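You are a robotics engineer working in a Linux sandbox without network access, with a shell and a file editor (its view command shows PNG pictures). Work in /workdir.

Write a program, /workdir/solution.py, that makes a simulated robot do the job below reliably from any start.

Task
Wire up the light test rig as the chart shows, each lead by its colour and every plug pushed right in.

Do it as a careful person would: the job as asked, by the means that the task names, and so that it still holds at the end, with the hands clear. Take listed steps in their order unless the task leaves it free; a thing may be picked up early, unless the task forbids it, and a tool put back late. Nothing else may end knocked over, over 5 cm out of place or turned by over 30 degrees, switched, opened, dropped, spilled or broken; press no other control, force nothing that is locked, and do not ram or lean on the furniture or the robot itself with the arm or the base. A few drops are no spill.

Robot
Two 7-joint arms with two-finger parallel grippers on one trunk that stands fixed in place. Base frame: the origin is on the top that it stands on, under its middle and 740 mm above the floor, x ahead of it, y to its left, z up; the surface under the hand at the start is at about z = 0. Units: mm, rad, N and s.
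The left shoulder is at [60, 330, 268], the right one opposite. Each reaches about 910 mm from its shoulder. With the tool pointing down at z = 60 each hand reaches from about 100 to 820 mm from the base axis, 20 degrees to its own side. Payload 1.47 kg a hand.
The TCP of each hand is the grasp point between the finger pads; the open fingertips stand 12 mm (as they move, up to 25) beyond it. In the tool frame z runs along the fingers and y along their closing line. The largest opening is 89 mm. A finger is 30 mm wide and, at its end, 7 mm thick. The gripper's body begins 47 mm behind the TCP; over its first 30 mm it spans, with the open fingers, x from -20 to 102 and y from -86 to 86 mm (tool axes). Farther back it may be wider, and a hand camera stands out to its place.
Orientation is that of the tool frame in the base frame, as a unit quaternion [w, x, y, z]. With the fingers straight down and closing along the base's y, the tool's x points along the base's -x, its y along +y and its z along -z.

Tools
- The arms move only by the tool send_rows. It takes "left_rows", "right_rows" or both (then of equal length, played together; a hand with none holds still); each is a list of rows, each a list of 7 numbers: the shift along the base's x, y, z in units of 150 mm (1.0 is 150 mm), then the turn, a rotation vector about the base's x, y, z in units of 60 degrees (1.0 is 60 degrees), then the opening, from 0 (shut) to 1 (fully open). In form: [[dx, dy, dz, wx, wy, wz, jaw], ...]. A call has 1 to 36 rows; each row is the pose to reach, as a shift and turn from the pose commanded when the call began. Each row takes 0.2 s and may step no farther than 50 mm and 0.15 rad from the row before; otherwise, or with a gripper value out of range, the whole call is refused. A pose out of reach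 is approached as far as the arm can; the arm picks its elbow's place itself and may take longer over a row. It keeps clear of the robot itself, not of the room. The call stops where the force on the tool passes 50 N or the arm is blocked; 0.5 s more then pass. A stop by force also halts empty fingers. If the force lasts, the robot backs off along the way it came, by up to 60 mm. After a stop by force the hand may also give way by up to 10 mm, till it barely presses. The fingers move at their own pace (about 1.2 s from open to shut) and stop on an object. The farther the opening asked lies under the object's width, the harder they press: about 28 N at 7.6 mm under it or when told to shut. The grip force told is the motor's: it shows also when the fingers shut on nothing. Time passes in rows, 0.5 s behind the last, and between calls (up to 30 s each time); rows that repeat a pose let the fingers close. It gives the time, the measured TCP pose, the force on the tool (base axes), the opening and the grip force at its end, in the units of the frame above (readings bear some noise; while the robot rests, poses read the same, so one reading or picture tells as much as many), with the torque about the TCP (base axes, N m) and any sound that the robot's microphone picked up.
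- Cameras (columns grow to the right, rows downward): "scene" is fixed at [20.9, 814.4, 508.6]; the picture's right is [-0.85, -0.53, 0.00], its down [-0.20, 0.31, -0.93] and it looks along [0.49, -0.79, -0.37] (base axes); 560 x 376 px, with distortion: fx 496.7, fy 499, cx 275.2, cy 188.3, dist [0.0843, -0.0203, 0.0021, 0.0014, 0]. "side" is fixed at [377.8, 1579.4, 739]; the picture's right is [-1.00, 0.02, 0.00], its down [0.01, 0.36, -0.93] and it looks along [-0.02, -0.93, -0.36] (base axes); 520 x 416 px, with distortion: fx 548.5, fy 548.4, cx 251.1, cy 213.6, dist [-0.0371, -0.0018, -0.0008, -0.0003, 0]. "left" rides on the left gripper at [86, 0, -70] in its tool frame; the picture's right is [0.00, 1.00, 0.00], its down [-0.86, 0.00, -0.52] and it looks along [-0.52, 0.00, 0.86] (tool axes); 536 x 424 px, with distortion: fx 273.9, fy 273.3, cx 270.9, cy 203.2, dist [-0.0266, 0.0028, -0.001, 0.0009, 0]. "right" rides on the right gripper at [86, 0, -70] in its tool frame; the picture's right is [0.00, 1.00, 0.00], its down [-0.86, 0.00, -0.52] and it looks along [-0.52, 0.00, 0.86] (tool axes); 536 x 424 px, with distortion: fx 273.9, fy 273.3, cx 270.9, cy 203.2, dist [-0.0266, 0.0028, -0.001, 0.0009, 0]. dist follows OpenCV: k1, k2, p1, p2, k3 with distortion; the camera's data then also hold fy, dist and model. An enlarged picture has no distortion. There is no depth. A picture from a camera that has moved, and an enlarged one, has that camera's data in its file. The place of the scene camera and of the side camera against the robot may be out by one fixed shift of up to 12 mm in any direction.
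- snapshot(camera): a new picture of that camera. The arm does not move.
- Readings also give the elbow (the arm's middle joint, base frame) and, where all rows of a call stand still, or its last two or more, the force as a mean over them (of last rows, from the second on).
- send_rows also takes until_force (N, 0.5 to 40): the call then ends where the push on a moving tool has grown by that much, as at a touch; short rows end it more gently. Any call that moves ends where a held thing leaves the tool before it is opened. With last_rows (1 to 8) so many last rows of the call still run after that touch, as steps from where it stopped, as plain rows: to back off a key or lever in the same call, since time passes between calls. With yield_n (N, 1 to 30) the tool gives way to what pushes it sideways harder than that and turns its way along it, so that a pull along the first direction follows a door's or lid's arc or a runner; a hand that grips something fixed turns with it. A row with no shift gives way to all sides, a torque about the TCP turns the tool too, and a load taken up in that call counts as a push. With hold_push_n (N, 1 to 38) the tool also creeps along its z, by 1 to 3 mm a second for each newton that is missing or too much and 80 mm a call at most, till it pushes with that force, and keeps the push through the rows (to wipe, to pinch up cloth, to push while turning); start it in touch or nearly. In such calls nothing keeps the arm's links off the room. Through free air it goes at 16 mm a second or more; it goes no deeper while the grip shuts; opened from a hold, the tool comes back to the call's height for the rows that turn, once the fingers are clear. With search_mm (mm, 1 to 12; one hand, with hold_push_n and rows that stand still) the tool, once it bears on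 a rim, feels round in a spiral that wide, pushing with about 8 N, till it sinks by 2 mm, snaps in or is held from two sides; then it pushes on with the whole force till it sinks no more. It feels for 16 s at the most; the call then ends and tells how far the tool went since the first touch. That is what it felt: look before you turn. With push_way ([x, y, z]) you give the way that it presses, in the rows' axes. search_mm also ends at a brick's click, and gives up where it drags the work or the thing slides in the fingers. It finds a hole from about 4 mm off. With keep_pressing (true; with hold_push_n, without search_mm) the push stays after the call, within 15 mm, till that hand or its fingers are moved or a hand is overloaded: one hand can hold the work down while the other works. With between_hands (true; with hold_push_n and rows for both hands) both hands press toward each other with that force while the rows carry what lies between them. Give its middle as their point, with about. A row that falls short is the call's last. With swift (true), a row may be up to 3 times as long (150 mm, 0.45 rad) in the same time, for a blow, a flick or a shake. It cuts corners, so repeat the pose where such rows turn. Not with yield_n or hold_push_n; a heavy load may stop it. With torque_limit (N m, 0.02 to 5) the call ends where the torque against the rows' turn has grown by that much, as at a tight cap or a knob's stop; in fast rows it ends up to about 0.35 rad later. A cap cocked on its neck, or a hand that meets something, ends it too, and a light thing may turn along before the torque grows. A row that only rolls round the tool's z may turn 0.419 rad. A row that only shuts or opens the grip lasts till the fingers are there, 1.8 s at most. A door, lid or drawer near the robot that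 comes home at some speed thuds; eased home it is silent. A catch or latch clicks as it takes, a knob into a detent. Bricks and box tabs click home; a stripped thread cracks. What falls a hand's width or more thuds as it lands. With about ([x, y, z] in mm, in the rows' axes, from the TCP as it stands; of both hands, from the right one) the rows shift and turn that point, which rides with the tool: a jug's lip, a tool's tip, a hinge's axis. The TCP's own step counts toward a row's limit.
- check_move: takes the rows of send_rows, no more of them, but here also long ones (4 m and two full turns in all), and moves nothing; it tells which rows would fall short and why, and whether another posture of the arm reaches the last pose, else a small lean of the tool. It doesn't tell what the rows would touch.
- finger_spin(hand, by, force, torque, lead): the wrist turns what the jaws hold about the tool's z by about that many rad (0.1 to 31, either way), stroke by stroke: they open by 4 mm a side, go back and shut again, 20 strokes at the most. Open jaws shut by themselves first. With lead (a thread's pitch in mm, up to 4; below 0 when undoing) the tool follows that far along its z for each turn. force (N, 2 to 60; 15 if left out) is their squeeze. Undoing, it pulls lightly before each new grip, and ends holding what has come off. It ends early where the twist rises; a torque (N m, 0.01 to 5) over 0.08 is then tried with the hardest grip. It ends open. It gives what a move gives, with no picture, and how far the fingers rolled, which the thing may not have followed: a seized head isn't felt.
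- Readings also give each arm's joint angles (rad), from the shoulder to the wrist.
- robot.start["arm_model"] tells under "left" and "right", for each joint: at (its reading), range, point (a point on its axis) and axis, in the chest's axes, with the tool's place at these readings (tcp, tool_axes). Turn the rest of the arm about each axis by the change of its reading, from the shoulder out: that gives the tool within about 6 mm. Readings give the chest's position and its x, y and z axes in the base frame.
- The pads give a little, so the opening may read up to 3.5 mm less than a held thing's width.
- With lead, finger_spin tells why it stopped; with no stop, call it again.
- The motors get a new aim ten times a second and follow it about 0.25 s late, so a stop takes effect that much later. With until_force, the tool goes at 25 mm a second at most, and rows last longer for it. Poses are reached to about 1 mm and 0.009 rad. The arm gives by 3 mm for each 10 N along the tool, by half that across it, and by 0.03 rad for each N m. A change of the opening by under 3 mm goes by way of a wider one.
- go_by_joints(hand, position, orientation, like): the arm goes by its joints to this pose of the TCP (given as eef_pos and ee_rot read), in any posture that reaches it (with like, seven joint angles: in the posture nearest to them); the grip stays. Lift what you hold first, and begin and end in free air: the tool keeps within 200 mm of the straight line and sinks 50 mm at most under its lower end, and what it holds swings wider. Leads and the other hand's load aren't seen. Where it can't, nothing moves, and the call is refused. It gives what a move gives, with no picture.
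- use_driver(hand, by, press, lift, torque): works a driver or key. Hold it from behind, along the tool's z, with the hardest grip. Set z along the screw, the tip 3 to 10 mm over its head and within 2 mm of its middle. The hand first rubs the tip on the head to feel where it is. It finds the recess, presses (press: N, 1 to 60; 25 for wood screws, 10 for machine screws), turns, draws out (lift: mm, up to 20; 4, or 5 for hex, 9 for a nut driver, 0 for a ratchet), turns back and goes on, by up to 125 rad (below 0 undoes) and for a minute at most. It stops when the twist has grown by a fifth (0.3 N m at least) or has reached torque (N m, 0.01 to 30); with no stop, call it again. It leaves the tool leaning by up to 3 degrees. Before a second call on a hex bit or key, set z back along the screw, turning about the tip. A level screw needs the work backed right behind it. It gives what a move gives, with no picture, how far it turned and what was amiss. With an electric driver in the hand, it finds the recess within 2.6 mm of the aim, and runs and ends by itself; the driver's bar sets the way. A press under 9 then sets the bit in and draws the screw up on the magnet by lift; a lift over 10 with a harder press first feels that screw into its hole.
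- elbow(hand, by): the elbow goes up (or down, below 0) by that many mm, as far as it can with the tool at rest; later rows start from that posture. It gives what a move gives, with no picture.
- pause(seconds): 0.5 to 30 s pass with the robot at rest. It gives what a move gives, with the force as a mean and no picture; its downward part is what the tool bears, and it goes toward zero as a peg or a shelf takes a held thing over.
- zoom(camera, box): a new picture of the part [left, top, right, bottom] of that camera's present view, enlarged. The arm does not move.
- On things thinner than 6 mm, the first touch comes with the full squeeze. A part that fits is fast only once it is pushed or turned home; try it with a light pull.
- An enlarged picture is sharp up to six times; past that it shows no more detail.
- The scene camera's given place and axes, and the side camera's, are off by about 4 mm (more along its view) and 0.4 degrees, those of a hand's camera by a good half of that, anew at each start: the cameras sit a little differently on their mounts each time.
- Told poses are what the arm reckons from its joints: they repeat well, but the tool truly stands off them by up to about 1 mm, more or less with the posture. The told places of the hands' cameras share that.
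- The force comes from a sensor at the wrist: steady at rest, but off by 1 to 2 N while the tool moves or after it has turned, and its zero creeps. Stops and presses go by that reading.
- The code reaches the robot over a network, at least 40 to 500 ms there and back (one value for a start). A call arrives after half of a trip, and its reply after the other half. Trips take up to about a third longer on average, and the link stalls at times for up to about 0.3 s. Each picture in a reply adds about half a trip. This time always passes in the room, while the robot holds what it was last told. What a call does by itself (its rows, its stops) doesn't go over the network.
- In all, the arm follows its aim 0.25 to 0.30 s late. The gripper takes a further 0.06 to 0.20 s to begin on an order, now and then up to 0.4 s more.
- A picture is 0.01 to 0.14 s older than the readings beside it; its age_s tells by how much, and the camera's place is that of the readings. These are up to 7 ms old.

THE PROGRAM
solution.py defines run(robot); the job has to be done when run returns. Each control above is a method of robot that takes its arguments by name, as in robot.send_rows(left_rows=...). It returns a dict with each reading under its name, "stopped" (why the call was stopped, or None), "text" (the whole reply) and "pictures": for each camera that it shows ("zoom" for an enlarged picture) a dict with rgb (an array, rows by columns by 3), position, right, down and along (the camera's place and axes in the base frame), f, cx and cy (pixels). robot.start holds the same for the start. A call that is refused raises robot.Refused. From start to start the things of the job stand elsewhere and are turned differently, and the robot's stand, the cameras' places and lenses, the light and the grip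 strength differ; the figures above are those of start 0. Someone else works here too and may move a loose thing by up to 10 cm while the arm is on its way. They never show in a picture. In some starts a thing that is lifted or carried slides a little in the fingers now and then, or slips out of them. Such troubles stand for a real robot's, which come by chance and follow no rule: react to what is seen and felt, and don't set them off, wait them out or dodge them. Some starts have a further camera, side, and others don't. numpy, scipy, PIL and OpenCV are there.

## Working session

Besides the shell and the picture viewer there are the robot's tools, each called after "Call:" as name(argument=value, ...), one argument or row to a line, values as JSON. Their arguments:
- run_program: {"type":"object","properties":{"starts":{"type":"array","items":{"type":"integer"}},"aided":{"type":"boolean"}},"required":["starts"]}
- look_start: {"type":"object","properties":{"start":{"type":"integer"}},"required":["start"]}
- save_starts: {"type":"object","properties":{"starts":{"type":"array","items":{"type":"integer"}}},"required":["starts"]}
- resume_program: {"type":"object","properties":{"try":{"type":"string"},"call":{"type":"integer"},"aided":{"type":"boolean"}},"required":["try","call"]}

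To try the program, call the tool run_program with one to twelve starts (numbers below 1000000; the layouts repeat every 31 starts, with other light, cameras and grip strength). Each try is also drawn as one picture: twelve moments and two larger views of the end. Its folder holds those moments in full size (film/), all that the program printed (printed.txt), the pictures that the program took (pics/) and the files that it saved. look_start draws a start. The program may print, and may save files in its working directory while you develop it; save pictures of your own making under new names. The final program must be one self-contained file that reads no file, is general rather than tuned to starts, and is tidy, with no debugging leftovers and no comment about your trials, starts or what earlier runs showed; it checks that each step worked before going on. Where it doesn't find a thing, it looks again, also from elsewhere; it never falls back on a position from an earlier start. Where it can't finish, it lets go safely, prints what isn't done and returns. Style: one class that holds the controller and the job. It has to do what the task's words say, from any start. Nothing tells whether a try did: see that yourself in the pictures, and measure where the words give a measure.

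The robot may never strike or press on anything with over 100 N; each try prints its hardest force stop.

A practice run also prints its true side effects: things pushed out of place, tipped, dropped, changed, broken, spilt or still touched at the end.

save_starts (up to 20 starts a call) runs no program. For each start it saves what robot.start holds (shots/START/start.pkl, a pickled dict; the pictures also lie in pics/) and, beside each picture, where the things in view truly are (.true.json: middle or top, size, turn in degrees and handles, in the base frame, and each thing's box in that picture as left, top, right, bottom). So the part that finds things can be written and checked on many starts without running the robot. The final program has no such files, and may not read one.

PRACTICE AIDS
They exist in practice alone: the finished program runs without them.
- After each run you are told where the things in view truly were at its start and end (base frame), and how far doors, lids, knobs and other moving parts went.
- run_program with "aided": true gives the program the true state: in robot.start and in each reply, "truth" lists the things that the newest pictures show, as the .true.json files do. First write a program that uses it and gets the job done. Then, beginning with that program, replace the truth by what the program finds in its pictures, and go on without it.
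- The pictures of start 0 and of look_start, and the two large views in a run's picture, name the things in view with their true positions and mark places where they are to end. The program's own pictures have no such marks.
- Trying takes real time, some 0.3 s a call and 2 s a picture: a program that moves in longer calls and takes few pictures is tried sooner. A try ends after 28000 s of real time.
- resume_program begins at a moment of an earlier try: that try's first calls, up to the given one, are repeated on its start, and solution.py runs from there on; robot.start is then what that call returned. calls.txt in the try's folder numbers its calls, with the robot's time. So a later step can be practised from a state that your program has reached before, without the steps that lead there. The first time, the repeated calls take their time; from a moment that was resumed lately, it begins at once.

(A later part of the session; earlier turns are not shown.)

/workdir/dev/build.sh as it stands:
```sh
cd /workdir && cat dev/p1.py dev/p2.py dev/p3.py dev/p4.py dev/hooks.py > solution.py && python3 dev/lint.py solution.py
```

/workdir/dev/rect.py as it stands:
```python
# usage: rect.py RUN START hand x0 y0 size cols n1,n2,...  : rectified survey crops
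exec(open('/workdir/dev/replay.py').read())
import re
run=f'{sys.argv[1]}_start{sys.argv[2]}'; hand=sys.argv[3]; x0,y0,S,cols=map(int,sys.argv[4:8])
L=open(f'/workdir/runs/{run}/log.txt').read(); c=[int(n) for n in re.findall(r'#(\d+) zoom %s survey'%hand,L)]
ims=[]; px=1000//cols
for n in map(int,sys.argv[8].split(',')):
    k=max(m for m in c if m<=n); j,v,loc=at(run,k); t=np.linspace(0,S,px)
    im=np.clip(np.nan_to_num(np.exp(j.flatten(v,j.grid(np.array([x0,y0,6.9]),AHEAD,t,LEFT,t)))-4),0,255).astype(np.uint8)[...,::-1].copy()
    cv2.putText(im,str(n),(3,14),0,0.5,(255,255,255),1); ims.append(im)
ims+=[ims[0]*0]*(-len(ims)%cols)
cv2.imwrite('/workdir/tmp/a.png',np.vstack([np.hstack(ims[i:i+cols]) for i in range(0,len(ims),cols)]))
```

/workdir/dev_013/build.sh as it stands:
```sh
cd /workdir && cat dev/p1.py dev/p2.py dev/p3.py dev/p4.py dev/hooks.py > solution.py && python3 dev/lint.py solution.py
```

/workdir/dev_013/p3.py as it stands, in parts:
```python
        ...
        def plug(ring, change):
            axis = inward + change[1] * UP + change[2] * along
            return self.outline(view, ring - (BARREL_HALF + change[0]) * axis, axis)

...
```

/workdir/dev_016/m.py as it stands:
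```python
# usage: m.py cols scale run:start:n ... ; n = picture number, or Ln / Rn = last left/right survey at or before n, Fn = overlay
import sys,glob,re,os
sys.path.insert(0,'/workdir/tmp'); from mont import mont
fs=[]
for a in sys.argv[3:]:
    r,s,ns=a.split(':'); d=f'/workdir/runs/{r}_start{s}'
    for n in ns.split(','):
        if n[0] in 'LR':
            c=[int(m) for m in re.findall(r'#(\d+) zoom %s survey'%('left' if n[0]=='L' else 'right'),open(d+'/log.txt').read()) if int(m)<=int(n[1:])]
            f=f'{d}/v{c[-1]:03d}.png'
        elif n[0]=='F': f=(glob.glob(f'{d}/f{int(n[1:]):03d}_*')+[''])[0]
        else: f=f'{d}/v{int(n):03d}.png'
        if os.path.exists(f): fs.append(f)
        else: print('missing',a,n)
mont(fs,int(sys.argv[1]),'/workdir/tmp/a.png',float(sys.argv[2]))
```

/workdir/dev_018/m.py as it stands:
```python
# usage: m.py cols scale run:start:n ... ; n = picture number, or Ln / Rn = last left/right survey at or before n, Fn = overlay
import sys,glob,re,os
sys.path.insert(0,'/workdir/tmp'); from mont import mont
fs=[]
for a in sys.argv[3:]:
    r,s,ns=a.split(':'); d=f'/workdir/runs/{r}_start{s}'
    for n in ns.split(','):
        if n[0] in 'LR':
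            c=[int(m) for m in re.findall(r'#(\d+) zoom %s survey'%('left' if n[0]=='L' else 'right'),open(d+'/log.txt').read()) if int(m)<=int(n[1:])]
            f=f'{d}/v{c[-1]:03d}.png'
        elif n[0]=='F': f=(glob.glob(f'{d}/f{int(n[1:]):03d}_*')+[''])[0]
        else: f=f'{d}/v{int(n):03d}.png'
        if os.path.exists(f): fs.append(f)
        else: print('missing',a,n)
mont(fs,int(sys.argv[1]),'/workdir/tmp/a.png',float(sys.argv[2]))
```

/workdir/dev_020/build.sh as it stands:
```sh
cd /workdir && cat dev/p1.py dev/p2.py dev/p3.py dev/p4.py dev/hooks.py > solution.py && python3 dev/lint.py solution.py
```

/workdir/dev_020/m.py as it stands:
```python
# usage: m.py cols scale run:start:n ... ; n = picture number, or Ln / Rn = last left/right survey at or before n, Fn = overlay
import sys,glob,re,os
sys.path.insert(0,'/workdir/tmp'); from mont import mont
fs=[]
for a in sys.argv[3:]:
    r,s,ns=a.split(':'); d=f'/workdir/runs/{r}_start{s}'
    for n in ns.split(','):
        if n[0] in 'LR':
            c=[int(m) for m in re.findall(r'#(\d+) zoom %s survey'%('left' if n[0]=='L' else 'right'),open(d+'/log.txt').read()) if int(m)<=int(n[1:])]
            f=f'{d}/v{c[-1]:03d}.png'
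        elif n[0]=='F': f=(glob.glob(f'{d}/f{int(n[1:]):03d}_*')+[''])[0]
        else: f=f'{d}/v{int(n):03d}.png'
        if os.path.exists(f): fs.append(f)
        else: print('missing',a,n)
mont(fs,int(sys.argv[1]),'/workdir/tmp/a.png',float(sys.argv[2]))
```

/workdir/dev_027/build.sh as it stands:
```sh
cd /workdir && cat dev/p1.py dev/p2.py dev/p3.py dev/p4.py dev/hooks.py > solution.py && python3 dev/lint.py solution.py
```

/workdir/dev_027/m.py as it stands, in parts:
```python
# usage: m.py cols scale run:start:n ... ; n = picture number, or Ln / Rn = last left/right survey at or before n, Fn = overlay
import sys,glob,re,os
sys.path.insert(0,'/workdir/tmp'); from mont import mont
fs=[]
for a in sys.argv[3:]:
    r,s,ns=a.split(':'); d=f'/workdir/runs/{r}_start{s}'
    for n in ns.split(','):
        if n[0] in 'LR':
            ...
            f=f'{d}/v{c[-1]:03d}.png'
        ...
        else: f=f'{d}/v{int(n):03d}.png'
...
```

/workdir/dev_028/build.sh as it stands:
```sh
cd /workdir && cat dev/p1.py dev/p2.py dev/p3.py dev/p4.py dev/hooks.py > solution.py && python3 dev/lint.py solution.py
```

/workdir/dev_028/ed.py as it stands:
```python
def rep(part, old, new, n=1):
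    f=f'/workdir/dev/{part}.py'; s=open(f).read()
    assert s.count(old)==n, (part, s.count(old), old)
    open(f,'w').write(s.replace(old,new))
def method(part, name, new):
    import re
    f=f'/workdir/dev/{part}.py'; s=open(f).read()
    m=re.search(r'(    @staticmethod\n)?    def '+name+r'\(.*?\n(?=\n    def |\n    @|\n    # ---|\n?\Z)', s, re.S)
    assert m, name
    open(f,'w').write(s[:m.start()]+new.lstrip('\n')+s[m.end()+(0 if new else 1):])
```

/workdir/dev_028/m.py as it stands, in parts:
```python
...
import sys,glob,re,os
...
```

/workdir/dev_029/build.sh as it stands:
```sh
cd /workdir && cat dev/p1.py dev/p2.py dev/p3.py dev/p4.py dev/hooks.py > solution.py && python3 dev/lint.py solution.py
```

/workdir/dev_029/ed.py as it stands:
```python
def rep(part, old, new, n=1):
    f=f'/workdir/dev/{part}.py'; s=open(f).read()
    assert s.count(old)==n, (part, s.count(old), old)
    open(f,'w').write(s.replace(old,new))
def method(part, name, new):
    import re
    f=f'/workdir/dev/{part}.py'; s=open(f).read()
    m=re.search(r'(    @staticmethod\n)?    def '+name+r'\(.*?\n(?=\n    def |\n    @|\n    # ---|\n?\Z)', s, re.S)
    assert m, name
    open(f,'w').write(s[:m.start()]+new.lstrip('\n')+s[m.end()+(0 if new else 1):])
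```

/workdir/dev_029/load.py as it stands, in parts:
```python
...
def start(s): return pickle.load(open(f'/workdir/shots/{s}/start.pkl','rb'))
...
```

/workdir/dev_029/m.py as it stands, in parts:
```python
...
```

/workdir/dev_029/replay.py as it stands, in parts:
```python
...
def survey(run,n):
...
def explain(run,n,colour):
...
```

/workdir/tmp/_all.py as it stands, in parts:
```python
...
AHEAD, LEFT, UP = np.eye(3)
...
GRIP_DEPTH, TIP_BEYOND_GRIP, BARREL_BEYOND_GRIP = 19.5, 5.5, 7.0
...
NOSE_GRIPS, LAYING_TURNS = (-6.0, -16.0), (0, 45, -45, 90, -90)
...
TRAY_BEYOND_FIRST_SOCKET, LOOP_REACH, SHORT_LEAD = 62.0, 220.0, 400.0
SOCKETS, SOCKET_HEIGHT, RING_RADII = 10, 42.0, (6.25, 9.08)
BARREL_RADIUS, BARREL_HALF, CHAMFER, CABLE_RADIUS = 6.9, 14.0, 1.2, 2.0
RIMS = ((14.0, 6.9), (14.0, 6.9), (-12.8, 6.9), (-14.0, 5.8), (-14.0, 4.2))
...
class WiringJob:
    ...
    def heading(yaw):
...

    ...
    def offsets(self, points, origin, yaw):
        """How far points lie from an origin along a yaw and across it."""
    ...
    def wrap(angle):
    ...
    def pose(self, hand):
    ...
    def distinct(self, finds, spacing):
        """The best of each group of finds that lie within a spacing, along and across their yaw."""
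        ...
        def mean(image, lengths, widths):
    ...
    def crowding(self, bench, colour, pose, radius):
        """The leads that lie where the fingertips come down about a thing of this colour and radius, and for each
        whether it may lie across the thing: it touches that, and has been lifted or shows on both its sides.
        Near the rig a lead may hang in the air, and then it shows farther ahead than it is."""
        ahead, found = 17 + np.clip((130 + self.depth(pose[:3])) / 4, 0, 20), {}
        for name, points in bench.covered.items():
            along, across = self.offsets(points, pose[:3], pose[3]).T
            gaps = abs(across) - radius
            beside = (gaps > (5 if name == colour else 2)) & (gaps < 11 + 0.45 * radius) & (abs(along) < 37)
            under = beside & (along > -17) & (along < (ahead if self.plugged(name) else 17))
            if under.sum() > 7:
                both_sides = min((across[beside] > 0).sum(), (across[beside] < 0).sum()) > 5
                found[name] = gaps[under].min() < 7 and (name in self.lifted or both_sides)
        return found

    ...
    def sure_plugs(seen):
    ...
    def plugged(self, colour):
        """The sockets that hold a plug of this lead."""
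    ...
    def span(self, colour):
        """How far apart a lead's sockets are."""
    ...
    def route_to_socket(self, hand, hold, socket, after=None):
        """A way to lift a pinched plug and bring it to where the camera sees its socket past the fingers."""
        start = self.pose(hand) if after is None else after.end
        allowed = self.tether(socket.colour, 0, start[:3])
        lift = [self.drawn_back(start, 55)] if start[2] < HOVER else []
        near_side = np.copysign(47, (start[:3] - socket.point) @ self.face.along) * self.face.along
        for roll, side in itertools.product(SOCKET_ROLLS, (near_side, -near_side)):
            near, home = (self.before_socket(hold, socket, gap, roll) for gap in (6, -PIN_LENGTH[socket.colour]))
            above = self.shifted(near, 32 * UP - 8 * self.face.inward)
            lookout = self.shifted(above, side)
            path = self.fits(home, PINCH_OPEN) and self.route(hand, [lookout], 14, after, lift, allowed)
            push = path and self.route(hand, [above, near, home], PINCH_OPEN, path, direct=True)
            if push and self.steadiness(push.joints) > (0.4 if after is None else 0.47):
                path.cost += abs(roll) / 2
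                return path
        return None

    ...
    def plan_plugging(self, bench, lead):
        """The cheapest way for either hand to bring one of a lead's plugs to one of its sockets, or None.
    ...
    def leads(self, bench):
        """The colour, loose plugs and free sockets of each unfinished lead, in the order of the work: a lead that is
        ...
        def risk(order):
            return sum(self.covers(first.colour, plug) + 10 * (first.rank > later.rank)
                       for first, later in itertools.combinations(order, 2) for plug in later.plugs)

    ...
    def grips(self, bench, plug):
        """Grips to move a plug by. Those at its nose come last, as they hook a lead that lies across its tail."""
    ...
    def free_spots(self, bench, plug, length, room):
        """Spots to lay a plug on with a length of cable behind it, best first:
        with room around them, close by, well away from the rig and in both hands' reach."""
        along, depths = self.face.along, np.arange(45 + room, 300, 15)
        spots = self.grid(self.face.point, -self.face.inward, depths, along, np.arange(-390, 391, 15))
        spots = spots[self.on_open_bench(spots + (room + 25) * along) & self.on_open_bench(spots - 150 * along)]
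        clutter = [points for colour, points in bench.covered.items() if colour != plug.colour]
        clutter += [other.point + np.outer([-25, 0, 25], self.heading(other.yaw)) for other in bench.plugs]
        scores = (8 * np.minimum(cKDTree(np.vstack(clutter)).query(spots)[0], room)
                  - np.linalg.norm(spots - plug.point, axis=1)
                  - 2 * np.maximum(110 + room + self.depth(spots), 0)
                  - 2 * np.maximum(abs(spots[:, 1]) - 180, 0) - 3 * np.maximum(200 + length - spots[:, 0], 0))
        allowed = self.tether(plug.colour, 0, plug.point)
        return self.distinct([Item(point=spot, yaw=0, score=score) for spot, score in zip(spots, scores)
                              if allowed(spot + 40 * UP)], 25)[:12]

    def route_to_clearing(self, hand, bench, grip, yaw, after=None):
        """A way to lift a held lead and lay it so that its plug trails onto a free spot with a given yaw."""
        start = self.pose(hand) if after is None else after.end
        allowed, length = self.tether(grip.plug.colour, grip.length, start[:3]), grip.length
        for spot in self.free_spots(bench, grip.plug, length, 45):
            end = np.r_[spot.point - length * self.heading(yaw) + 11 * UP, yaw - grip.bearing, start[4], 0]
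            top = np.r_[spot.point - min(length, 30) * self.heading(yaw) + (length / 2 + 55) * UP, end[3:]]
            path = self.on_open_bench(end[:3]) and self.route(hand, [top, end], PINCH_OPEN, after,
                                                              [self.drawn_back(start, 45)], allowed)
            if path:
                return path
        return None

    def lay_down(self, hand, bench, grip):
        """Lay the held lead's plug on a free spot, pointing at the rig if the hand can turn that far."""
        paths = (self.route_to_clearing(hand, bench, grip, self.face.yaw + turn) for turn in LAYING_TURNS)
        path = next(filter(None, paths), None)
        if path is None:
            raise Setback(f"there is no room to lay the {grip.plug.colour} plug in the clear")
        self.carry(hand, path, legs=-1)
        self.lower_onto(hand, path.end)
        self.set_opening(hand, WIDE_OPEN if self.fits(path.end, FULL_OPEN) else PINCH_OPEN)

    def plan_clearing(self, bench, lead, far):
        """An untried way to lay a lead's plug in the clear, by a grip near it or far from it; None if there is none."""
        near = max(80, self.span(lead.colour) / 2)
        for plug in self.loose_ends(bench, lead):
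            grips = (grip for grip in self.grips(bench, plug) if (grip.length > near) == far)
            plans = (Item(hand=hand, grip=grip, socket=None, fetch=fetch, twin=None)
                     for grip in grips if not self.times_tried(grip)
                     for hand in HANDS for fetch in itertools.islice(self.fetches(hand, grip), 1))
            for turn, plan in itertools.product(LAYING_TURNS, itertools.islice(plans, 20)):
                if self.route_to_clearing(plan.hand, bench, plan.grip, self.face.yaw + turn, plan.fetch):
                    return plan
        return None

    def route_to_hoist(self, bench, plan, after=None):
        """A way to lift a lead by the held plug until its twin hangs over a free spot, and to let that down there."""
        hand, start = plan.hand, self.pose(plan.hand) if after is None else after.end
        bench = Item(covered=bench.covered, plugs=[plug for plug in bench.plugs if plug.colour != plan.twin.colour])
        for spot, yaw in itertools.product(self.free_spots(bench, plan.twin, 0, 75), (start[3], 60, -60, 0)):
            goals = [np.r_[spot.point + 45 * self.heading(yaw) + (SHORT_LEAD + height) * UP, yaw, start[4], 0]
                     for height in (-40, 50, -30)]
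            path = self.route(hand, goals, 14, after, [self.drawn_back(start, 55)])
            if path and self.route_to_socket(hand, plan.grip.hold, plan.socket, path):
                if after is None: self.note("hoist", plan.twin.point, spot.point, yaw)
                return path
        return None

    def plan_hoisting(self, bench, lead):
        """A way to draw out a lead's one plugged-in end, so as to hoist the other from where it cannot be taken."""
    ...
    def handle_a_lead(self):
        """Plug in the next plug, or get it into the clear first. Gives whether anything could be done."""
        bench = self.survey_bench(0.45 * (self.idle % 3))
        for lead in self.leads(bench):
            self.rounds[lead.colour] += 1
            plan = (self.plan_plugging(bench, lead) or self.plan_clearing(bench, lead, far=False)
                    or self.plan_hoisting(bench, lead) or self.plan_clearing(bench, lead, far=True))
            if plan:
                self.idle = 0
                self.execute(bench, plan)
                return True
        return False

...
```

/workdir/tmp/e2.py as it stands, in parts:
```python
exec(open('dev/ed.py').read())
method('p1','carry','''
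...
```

View /workdir/tmp/a.png

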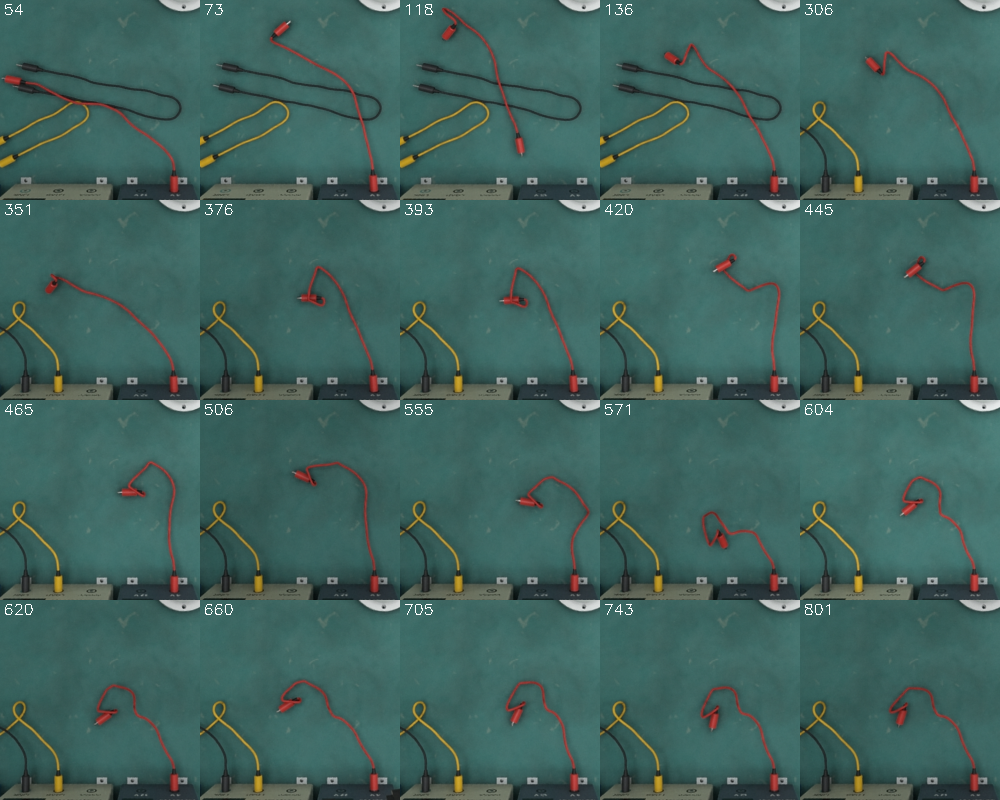

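```bash
cd /workdir && f(){ sed -n "/^#$2 /,/^#$3 /p" runs/$1/log.txt | sed -E 's/ t=[^ ]+ \([0-9]+\)//; s/ q(\[[^]]*\])?//' | cut -c1-150; echo; }; f 030_start258 57 70; f 030_start258 92 106; f 030_start258 560 568; python3 dev/m.py 4 0.47 030:258:57,76,92,139,318,468,647,762
```

```text
#57 zoom right see_plug<pinch_plug [('red plug', [255.0, 6.0, 7.0], -11.0, 90)]
   * hover (red [255.5 2.5] -100.00 1.46) (black [233.0 38.5] 85.00 0.97) (black [272.0 32.5] 85.00 0.97) (blue [276.5 -50.0] 45.00 0.59)
   * refine red [255.5 2.5 6.9] -100.00 1.46 [-0.4 2.0 -0.3 -1.2] 0.47
   * pinch [252.1 -10.9 7.5 -101.2 6.0 0.00]
#58 right lower_onto<pinch_plug n=3 [252.0 -10.1 25.1 -101.2 6.1 -0.13] F[-0.20 -2.9 -1.0] w24.8 
#59 right lower_onto<pinch_plug n=5 [252.3 -11.2 7.2 -101.2 6.1 -0.13] F[0.00 -0.20 0.7] w24.8 
#60 right set_opening<shut<pinch_plug n=1 [252.2 -10.8 7.4 -101.2 6.0 -0.15] F[0.3 0.4 0.4] w13.6 
#61 right carry<lay_down n=3 [252.9 -6.3 52.5 -101.2 6.0 -0.15] F[-0.10 0.00 -0.20] w13.6 
#62 right carry<lay_down n=3 [240.3 12.7 51.5 -78.1 6.1 -0.06] F[0.4 0.4 0.00] w13.6 
#63 right carry<lay_down n=3 [228.1 31.6 49.2 -54.5 6.0 -0.13] F[0.3 0.9 0.00] w13.6 
#64 right carry<lay_down n=3 [216.6 50.6 48.8 -31.2 6.0 0.14] F[1.5 2.3 -0.20] w13.6 
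#65 right carry<lay_down n=3 [205.3 70.0 48.8 -8.4 6.3 0.3] F[3.5 3.9 0.20] w13.6 
#66 right carry<lay_down n=1 [201.8 77.1 47.9 -0.7 6.2 0.04] F[4.3 4.2 0.10] w13.6 
#67 right lower_onto<lay_down n=1 [200.0 77.6 30.5 -0.7 6.2 0.15] F[4.8 4.8 0.6] w13.6 
#68 right lower_onto<lay_down n=5 [202.1 77.4 12.7 -0.6 6.1 0.14] F[4.2 3.5 0.3] w13.6 
#69 right set_opening<lay_down n=1 [201.8 77.4 12.4 -0.4 6.3 0.4] F[-0.20 -0.3 0.00] w44.4 
#70 right park<let_go n=15 [152.0 2.1 548.6 -0.3 -0.00 0.3] F[0.00 -0.3 -0.5] w44.4 

#92 zoom left pinch_cable [('red plug', [157.0, 135.0, 7.0], -139.0, 90)]
#93 left lower_onto<pinch_cable n=3 [186.7 134.9 22.3 68.0 -0.03 0.16] F[0.00 -0.4 -0.6] w13.6 
#94 left lower_onto<pinch_cable n=5 [187.5 134.7 5.8 68.0 -0.10 0.06] F[-0.4 -0.20 0.6] w13.6 ['stopped in row 5 (left hand): the force on the tool ch
#95 left set_opening<shut<pinch_cable n=1 [187.5 134.8 5.7 68.0 -0.10 0.06] F[0.00 0.20 -0.20] w2.4 
#96 left carry<lay_down n=3 [187.3 135.1 51.2 68.0 -0.10 0.06] F[-0.20 0.3 -0.4] w2.4 
#97 left carry<lay_down n=3 [192.6 128.8 54.4 91.5 -0.08 0.08] F[0.00 0.10 -0.20] w2.4 
#98 left carry<lay_down n=3 [198.1 123.6 57.5 115.2 -0.06 0.10] F[0.3 0.10 -0.10] w2.4 
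#99 left carry<lay_down n=3 [203.4 117.8 61.3 139.0 -0.04 0.11] F[1.4 1.1 -0.8] w2.4 
#100 left carry<lay_down n=3 [209.3 112.2 65.1 162.8 0.02 -0.11] F[3.8 2.2 -0.5] w2.8 
#101 left carry<lay_down n=3 [215.9 108.7 67.7 -173.6 -0.13 -0.3] F[8.1 6.8 -1.8] w2.8 
#102 left carry<lay_down n=3 [223.3 108.1 69.7 -153.3 -0.4 -0.14] F[7.7 6.1 -1.8] w2.4 ['stopped in row 3 (left hand): the force on the tool changed b
#103 left carry<lay_down n=4 [213.2 106.8 67.5 178.9 -0.11 -0.3] F[6.4 5.4 -1.3] w2.8 
   * SETBACK the lead was caught on something, or slipped
#104 left let_go n=3 [216.9 104.5 35.6 179.1 -0.9 -0.2] F[3.3 2.4 0.4] w2.4 ['stopped in row 3 (left hand): the force on the tool changed by as much a
#105 left set_opening<let_go n=1 [215.8 104.0 35.3 178.9 -0.6 -0.2] F[0.20 0.3 0.20] w24.8 
#106 left park<let_go n=13 [252.2 43.3 548.8 178.6 0.11 0.3] F[-0.20 0.10 -0.20] w24.5 ['heard: pop, thud']

#560 left lower_onto<pinch_cable n=5 [294.0 325.6 5.7 31.1 -0.00 0.00] F[0.00 0.4 0.7] w14.3 ['stopped in row 5 (left hand): the force on the tool cha
#561 left set_opening<shut<pinch_cable n=1 [294.0 325.6 5.6 31.1 -0.00 0.00] F[-0.10 0.20 -0.20] w2.8 
#562 left carry<lay_down n=3 [293.3 325.9 50.4 31.1 -0.00 0.00] F[-0.20 0.10 -0.20] w2.8 
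#563 left carry<lay_down n=3 [368.7 271.6 115.4 31.1 -0.00 0.00] F[-0.5 -0.10 0.20] w2.8 
#564 left carry<lay_down n=3 [366.1 215.5 145.6 30.7 -0.08 0.14] F[1.3 3.1 -4.1] w2.8 ['stopped in row 3 (left hand): the force on the tool changed by
#565 left carry<lay_down n=3 [398.2 251.1 143.1 30.6 -0.00 0.00] F[-0.10 0.20 -0.3] w2.8 
   * SETBACK the lead was caught on something, or slipped
#566 left let_go n=7 [384.9 249.8 18.1 30.6 -0.00 0.00] F[0.4 0.4 0.9] w2.8 
#567 left set_opening<let_go n=1 [384.9 249.9 18.1 30.6 -0.00 0.00] F[0.20 -0.10 0.4] w24.8 
#568 left park<let_go n=14 [396.1 247.2 552.1 30.5 0.2 -0.06] F[-0.5 0.10 0.10] w24.8 ['heard: thud']
```

View /workdir/tmp/a.png

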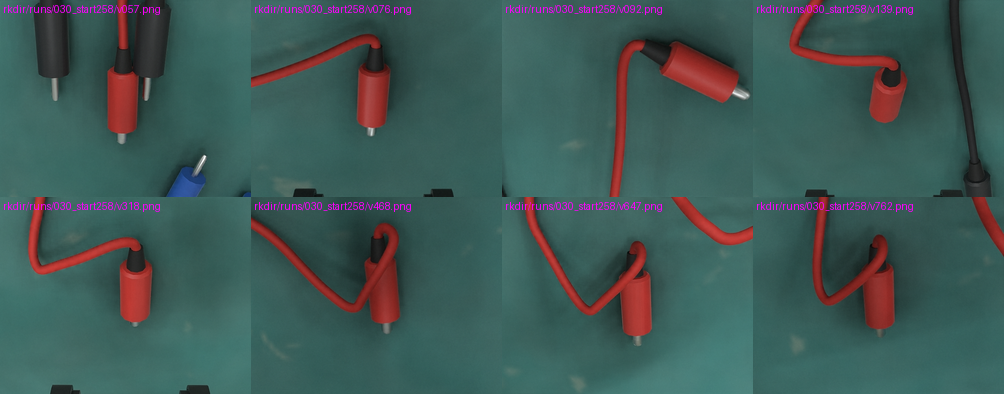

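```bash
cd /workdir && cp -r dev dev_030 && cat > tmp/e3.py <<'EOF'
exec(open('dev/ed.py').read())
method('p4','tether','''
    def slack(self, colour, point):
        """How much cable a lead has to spare between its plugged-in end and a point behind its loose plug."""
        cable = max(SHORT_LEAD - 120, self.span(colour) + 90)
        return min((cable - np.linalg.norm(socket.point - (BARREL_HALF + TAIL) * self.face.inward - point)
                    for socket in self.plugged(colour)), default=np.inf)

    def tether(self, colour, start, length=BARREL_BEYOND_GRIP, bearing=0):
        """A test that a lead, held a length from its loose plug, does not tug at its other end more than at start."""
        behind = max(TAIL - length, 30)

        def spare(pose):
            return self.slack(colour, pose[:3] - behind * self.heading(pose[3] + bearing))

        least = min(length + behind - TAIL, spare(start) - 12)
        return lambda pose: spare(pose) > least
''')
rep('p1','BARREL_RADIUS, BARREL_HALF, CHAMFER, CABLE_RADIUS = 6.9, 14.0, 1.2, 2.0','BARREL_RADIUS, BARREL_HALF, CHAMFER, TAIL, CABLE_RADIUS = 6.9, 14.0, 1.2, 42.0, 2.0')
rep('p4','self.tether(socket.colour, 0, start[:3])','self.tether(socket.colour, start)')
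rep('p4','''        allowed = self.tether(plug.colour, 0, plug.point)
        return self.distinct([Item(point=spot, yaw=0, score=score) for spot, score in zip(spots, scores)
                              if allowed(spot + 40 * UP)], 25)[:12]''','''        return self.distinct([Item(point=spot, yaw=0, score=score) for spot, score in zip(spots, scores)
                              if self.slack(plug.colour, spot) > 0], 25)[:12]''')
rep('p4','''        allowed, length = self.tether(grip.plug.colour, grip.length, start[:3]), grip.length
        for spot in self.free_spots(bench, grip.plug, length, 45):''','''        allowed, length = self.tether(grip.plug.colour, start, grip.length, grip.bearing), grip.length
        winds = length > TAIL and abs(self.wrap(yaw - grip.bearing - start[3])) > 95
        for spot in [] if winds else self.free_spots(bench, grip.plug, length, 45):''')
rep('p4','''        """A way to lift a held lead and lay it so that its plug trails onto a free spot with a given yaw."""''',
'''        """A way to lift a held lead and lay it so that its plug trails onto a free spot with a given yaw,
        without winding the cable round the fingers."""''')
rep('p4','(name in self.lifted or both_sides)','(name in self.lifted - {colour} or both_sides)')
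EOF
python3 tmp/e3.py && sh dev/build.sh; cat > tmp/reg2.py <<'EOF'
exec(open('dev/replay.py').read())
import re,glob,time
from multiprocessing import Pool
def one(d):
    run=d.split('/')[-1]; L=open(d+'/log.txt').read(); out=[]
    for m in re.finditer(r'#(\d+) [^\n]*\n   \* bench[^\n]*\n   \* (plan|clear) (\w+) (\w+) \[[^\n]*\] (\(?[-\d.]+) [^\n]*?([\d.]+)\n',L):
        if m.group(2)=='plan' and float(m.group(6))==0: continue
        if int(m.group(1))>450: continue
        j,b=survey(run,int(m.group(1))); lead=[l for l in j.leads(b) if l.colour==m.group(4)][0]
        if len(lead.sockets)==2: continue
        t=time.time(); p=j.plan_plugging(b,lead)
        if m.group(2)=='plan':
            if p is None: out.append(f'#{m.group(1)} {m.group(4)} NONE')
            elif abs(p.cost-float(m.group(6)))>4: out.append(f'#{m.group(1)} cost {m.group(6)}>{p.cost:.0f}')
        else:
            p=p or j.plan_clearing(b,lead,False)
            out.append(f'#{m.group(1)} {m.group(4)}{m.group(5)[:4]}>'+('none' if p is None else 'plug' if p.socket else f'{p.grip.length:.0f}'))
    return run+' '+' '.join(out)
with Pool(3) as p: print('\n'.join(p.map(one,sorted(glob.glob(f'/workdir/runs/{sys.argv[1]}_start*')))))
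EOF
time python3 tmp/reg2.py '0[23][90]' 2>&1 | tail -40
```

```text
020_start32 #195 black(46.>46
020_start33 
020_start34 #135 yellow(47.>47
020_start36 #121 yellow(46.>46
020_start37 #121 yellow(46.>47
020_start39 #112 yellow(46.>47 #208 black(46.>46
020_start40 #169 black(46.>46
020_start41 
020_start42 #84 yellow NONE #96 yellow NONE #108 yellow(-6.>-16 #122 yellow(-16>-16
020_start43 
020_start44 
020_start45 #44 red(-6.>-6
029_start125 
029_start133 #147 yellow(-6.>-6 #303 black(81.>82
029_start164 #217 black(66.>67 #224 black(-16>124
029_start166 #115 yellow(46.>46
029_start168 
029_start187 
029_start193 #197 black(46.>46 #214 black(46.>-6
029_start222 
029_start46 
029_start71 #226 black(70.>71 #382 black(93.>94
029_start72 #212 black(46.>46
029_start76 #57 red(46.>46 #74 red(-6.>-6
030_start193 #199 black(46.>46 #229 black(47.>-6 #316 yellow(73.>74
030_start249 #163 red(47.>47 #290 black(64.>65 #299 black(46.>47
030_start250 
030_start255 #225 black(46.>46 #239 black(57.>58
030_start257 #161 yellow(-6.>-6 #289 black(119>none
030_start258 #54 red(-16>-16 #89 red(46.>-6 #251 black(65.>65 #271 black(47.>plug #306 red(71.>plug #331 red(-6.>-6 #351 red(46.>46 #358 red(66.>66 #376 red(72.>72 #445 red(77.>-16
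030_start259 
030_start262 #71 red(-6.>-6 #78 red(-16>-16
030_start280 #165 red(-6.>-6 #174 red(-16>-16 #299 black(54.>54 #308 black(46.>46
030_start286 #308 black(97.>98 #325 black(46.>plug
030_start288 #257 black(157>158
030_start71 #152 yellow(-6.>-6 #281 black(84.>85 #290 black(118>118
real	8m55.383s
user	17m6.640s
sys	0m11.103s
```

```bash
cd /workdir && cat > tmp/q.py <<'EOF'
exec(open('dev/replay.py').read())
import time
explain('020_start42',84,'yellow')
for run,n,c in (('030_start257',289,'black'),('030_start258',54,'red'),('029_start76',74,'red'),('029_start133',147,'yellow'),('029_start193',197,'black')):
    j,b=survey(run,n); lead=[l for l in j.leads(b) if l.colour==c][0]
    t=time.time(); p=j.plan_clearing(b,lead,False) or j.plan_clearing(b,lead,True)
    print(run,n,lead.plugs[0].point,lead.plugs[0].yaw,p and (p.hand,p.grip.pose.round(),round(p.grip.length),round(p.grip.bearing)),round(time.time()-t,1))
    if p:
        path=next(filter(None,(j.route_to_clearing(p.hand,b,p.grip,j.face.yaw+t,p.fetch) for t in LAYING_TURNS))); print('    ',path.end.round())
    if n==289: print([(round(g.length),g.pose[[0,1,3]].round(),round(g.bearing)) for g in j.grips(b,lead.plugs[0])][:8])
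EOF
python3 tmp/q.py; python3 dev/rect.py 030 193 right 150 -230 330 4 178,199,229,316
```

```text
020_start42 84 wall -628 bumps 0 [(array([293., -34.]), np.float64(59.99999999999999), 0)] [array([455.,  49.,  42.])] NoneTraceback (most recent call last):
  File "/workdir/tmp/q.py", line 7, in <module>
    print(run,n,lead.plugs[0].point,lead.plugs[0].yaw,p and (p.hand,p.grip.pose.round(),round(p.grip.length),round(p.grip.bearing)),round(time.time()-t,1))
                ~~~~~~~~~~^^^
IndexError: list index out of range
```

View /workdir/tmp/a.png

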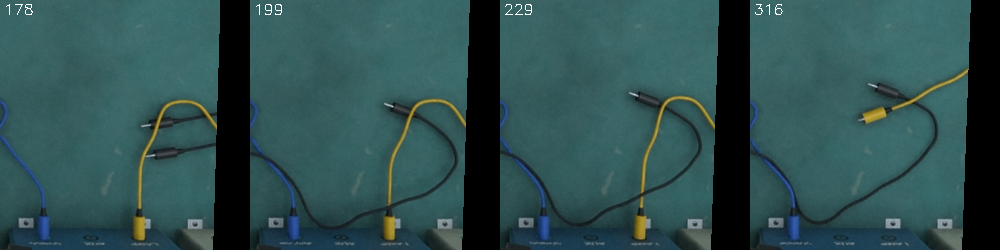

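```bash
cd /workdir && cat > tmp/ord.py <<'EOF'
exec(open('dev/replay.py').read())
import re,glob,time
seen={}
for d in sorted(glob.glob('/workdir/runs/02[0-9]_start*')+glob.glob('/workdir/runs/03[0-9]_start*'),reverse=True):
    k=int(d.split('start')[1])%31
    try: m=re.search(r'#(\d+) [^\n]*\n   \* bench',open(d+'/log.txt').read())
    except Exception: continue
    if m: seen.setdefault(k,(d.split('/')[-1],int(m.group(1))))
for k,(run,n) in sorted(seen.items()):
    j,b=survey(run,n); L=j.leads(b); out=f'{k} {j.face.point[0]:.0f} '+' '.join(l.colour for l in L)
    if len(sys.argv)>1:
        b.leads=L
        for l in L:
            p=j.plan_making_room(b,l)
            if p:
                path=next(filter(None,(j.route_to_clearing(p.hand,b,p.grip,y,p.fetch) for y in j.laying_yaws(p.grip.plug.yaw))))
                out+=f' | for {l.colour}: {p.grip.plug.colour} {p.grip.plug.point[:2].round()} {p.grip.plug.yaw:.0f} {p.hand} {p.grip.length:.0f} -> {path.end[[0,1,3]].round()}'
    print(out)
EOF
python3 tmp/ord.py > tmp/ord_old.txt
cat > tmp/e4.py <<'EOF'
exec(open('dev/ed.py').read())
method('p4','covers','''
    def covers(self, colour, points):
        """How likely a lead's loop, once both its ends are in, is to lie across a loose plug at these points."""
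        middle = np.mean([socket.point for socket in self.wiring if socket.colour == colour], axis=0)
        reach = self.offsets(points, middle, self.face.yaw) / (LOOP_REACH, self.span(colour) / 2 + 35)
        return np.clip((1.1 - np.linalg.norm(reach, axis=-1)) / 0.3, 0, 1)
''')
rep('p4','self.covers(first.colour, plug)','self.covers(first.colour, plug.point)')
rep('p4','''        with room around them, close by, well away from the rig and in both hands' reach."""''','''        with room around them, close by, well away from the rig and the loops to come, and in both hands' reach."""''')
rep('p4','''        scores = (8 * np.minimum(cKDTree(np.vstack(clutter)).query(spots)[0], room)
''','''        earlier = itertools.takewhile(lambda lead: lead.colour != plug.colour, bench.leads)
        scores = (8 * np.minimum(cKDTree(np.vstack(clutter)).query(spots)[0], room)
                  - 300 * sum(self.covers(lead.colour, spots) for lead in earlier)
''')
rep('p4','''        bench = Item(covered=bench.covered, plugs=[plug for plug in bench.plugs if plug.colour != plan.twin.colour])''','''        bench = Item(covered=bench.covered, leads=bench.leads,
                     plugs=[plug for plug in bench.plugs if plug.colour != plan.twin.colour])''')
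rep('p4','''    def lay_down(self, hand, bench, grip):
        """Lay the held lead's plug on a free spot, pointing at the rig if the hand can turn that far."""
        paths = (self.route_to_clearing(hand, bench, grip, self.face.yaw + turn) for turn in LAYING_TURNS)
        path = next(filter(None, paths), None)
''','''    def laying_yaws(self, yaw):
        """The yaws that a plug may be laid with, the nearest to its own first."""
        return sorted(self.face.yaw + np.array(LAYING_TURNS), key=lambda other: abs(self.wrap(other - yaw)))

    def lay_down(self, hand, bench, grip):
        """Lay the held lead's plug on a free spot."""
        yaws = self.laying_yaws(self.pose(hand)[3] + grip.bearing)
        path = next(filter(None, (self.route_to_clearing(hand, bench, grip, yaw) for yaw in yaws)), None)
''')
rep('p4','''            for turn, plan in itertools.product(LAYING_TURNS, itertools.islice(plans, 20)):
                if self.route_to_clearing(plan.hand, bench, plan.grip, self.face.yaw + turn, plan.fetch):
                    return plan
        return None
''','''            for plan in itertools.islice(plans, 20):
                if any(self.route_to_clearing(plan.hand, bench, plan.grip, yaw, plan.fetch)
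                       for yaw in self.laying_yaws(plan.grip.pose[3] + plan.grip.bearing)):
                    return plan
        return None

    def plan_making_room(self, bench, lead):
        """Before a lead is begun, a way to move a later lead's plug from where its loop will lie; None if none is."""
        if self.plugged(lead.colour) or self.rounds[lead.colour] > 3:
            return None
        for later in itertools.takewhile(lambda other: other is not lead, bench.leads[::-1]):
            plugs = [plug for plug in self.sure_plugs(later) if self.covers(lead.colour, plug.point) > 0.55]
            if plugs:
                return self.plan_clearing(bench, Item(colour=later.colour, plugs=plugs), far=False)
        return None
''')
rep('p4','''        for lead in self.leads(bench):
            self.rounds[lead.colour] += 1
            plan = (self.plan_plugging(bench, lead) or self.plan_clearing(bench, lead, far=False)
                    or self.plan_hoisting(bench, lead) or self.plan_clearing(bench, lead, far=True))
''','''        bench.leads = self.leads(bench)
        for lead in bench.leads:
            self.rounds[lead.colour] += 1
            plan = (self.plan_making_room(bench, lead) or self.plan_plugging(bench, lead)
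                    or self.plan_clearing(bench, lead, far=False) or self.plan_hoisting(bench, lead)
                    or self.plan_clearing(bench, lead, far=True))
''')
EOF
python3 tmp/e4.py && sh dev/build.sh; python3 tmp/ord.py x > tmp/ord_new.txt; cut -d' ' -f3- tmp/ord_old.txt | paste - tmp/ord_new.txt
```

```text
red yellow blue black	0 455 red yellow blue black
blue yellow red black	1 455 yellow red blue black | for yellow: black [308.  40.] -70 left 7 -> [275. 112. -90.]
blue yellow red black	2 454 blue yellow red black
red blue yellow black	3 455 red yellow blue black
red blue yellow black	4 455 red blue yellow black | for yellow: black [281. -36.] -65 right 7 -> [ 285. -100.  -45.]
red blue yellow black	5 356 red blue yellow black
red blue yellow black	6 453 red yellow blue black | for yellow: black [ 268. -110.] -95 left 7 -> [ 274. -173.  -90.]
blue yellow red black	7 454 blue yellow red black | for yellow: black [354. -20.] -80 left 7 -> [289. -83. -90.]
blue yellow red black	8 406 yellow red blue black | for yellow: black [222. -12.] -125 left 7 -> [241.  67. -90.]
red blue yellow black	9 453 red yellow blue black | for yellow: black [318.  48.] -105 left 7 -> [243. 142. -90.]
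red blue yellow black	10 453 red blue yellow black | for yellow: black [266.  28.] -105 left 7 -> [243. 112. -90.]
red yellow blue black	11 456 red yellow blue black
red yellow blue black	12 455 red yellow blue black
red yellow blue black	13 406 red yellow blue black
red yellow blue black	14 455 red yellow blue black | for yellow: black [284. 180.] -105 left 7 -> [214. 126. -90.]
red yellow blue black	15 354 red yellow blue black
```

```bash
cd /workdir && sh dev/build.sh && wc -l solution.py && ls runs | tail -5
```

```text
1406 solution.py
030_start262
030_start280
030_start286
030_start288
030_start71
```

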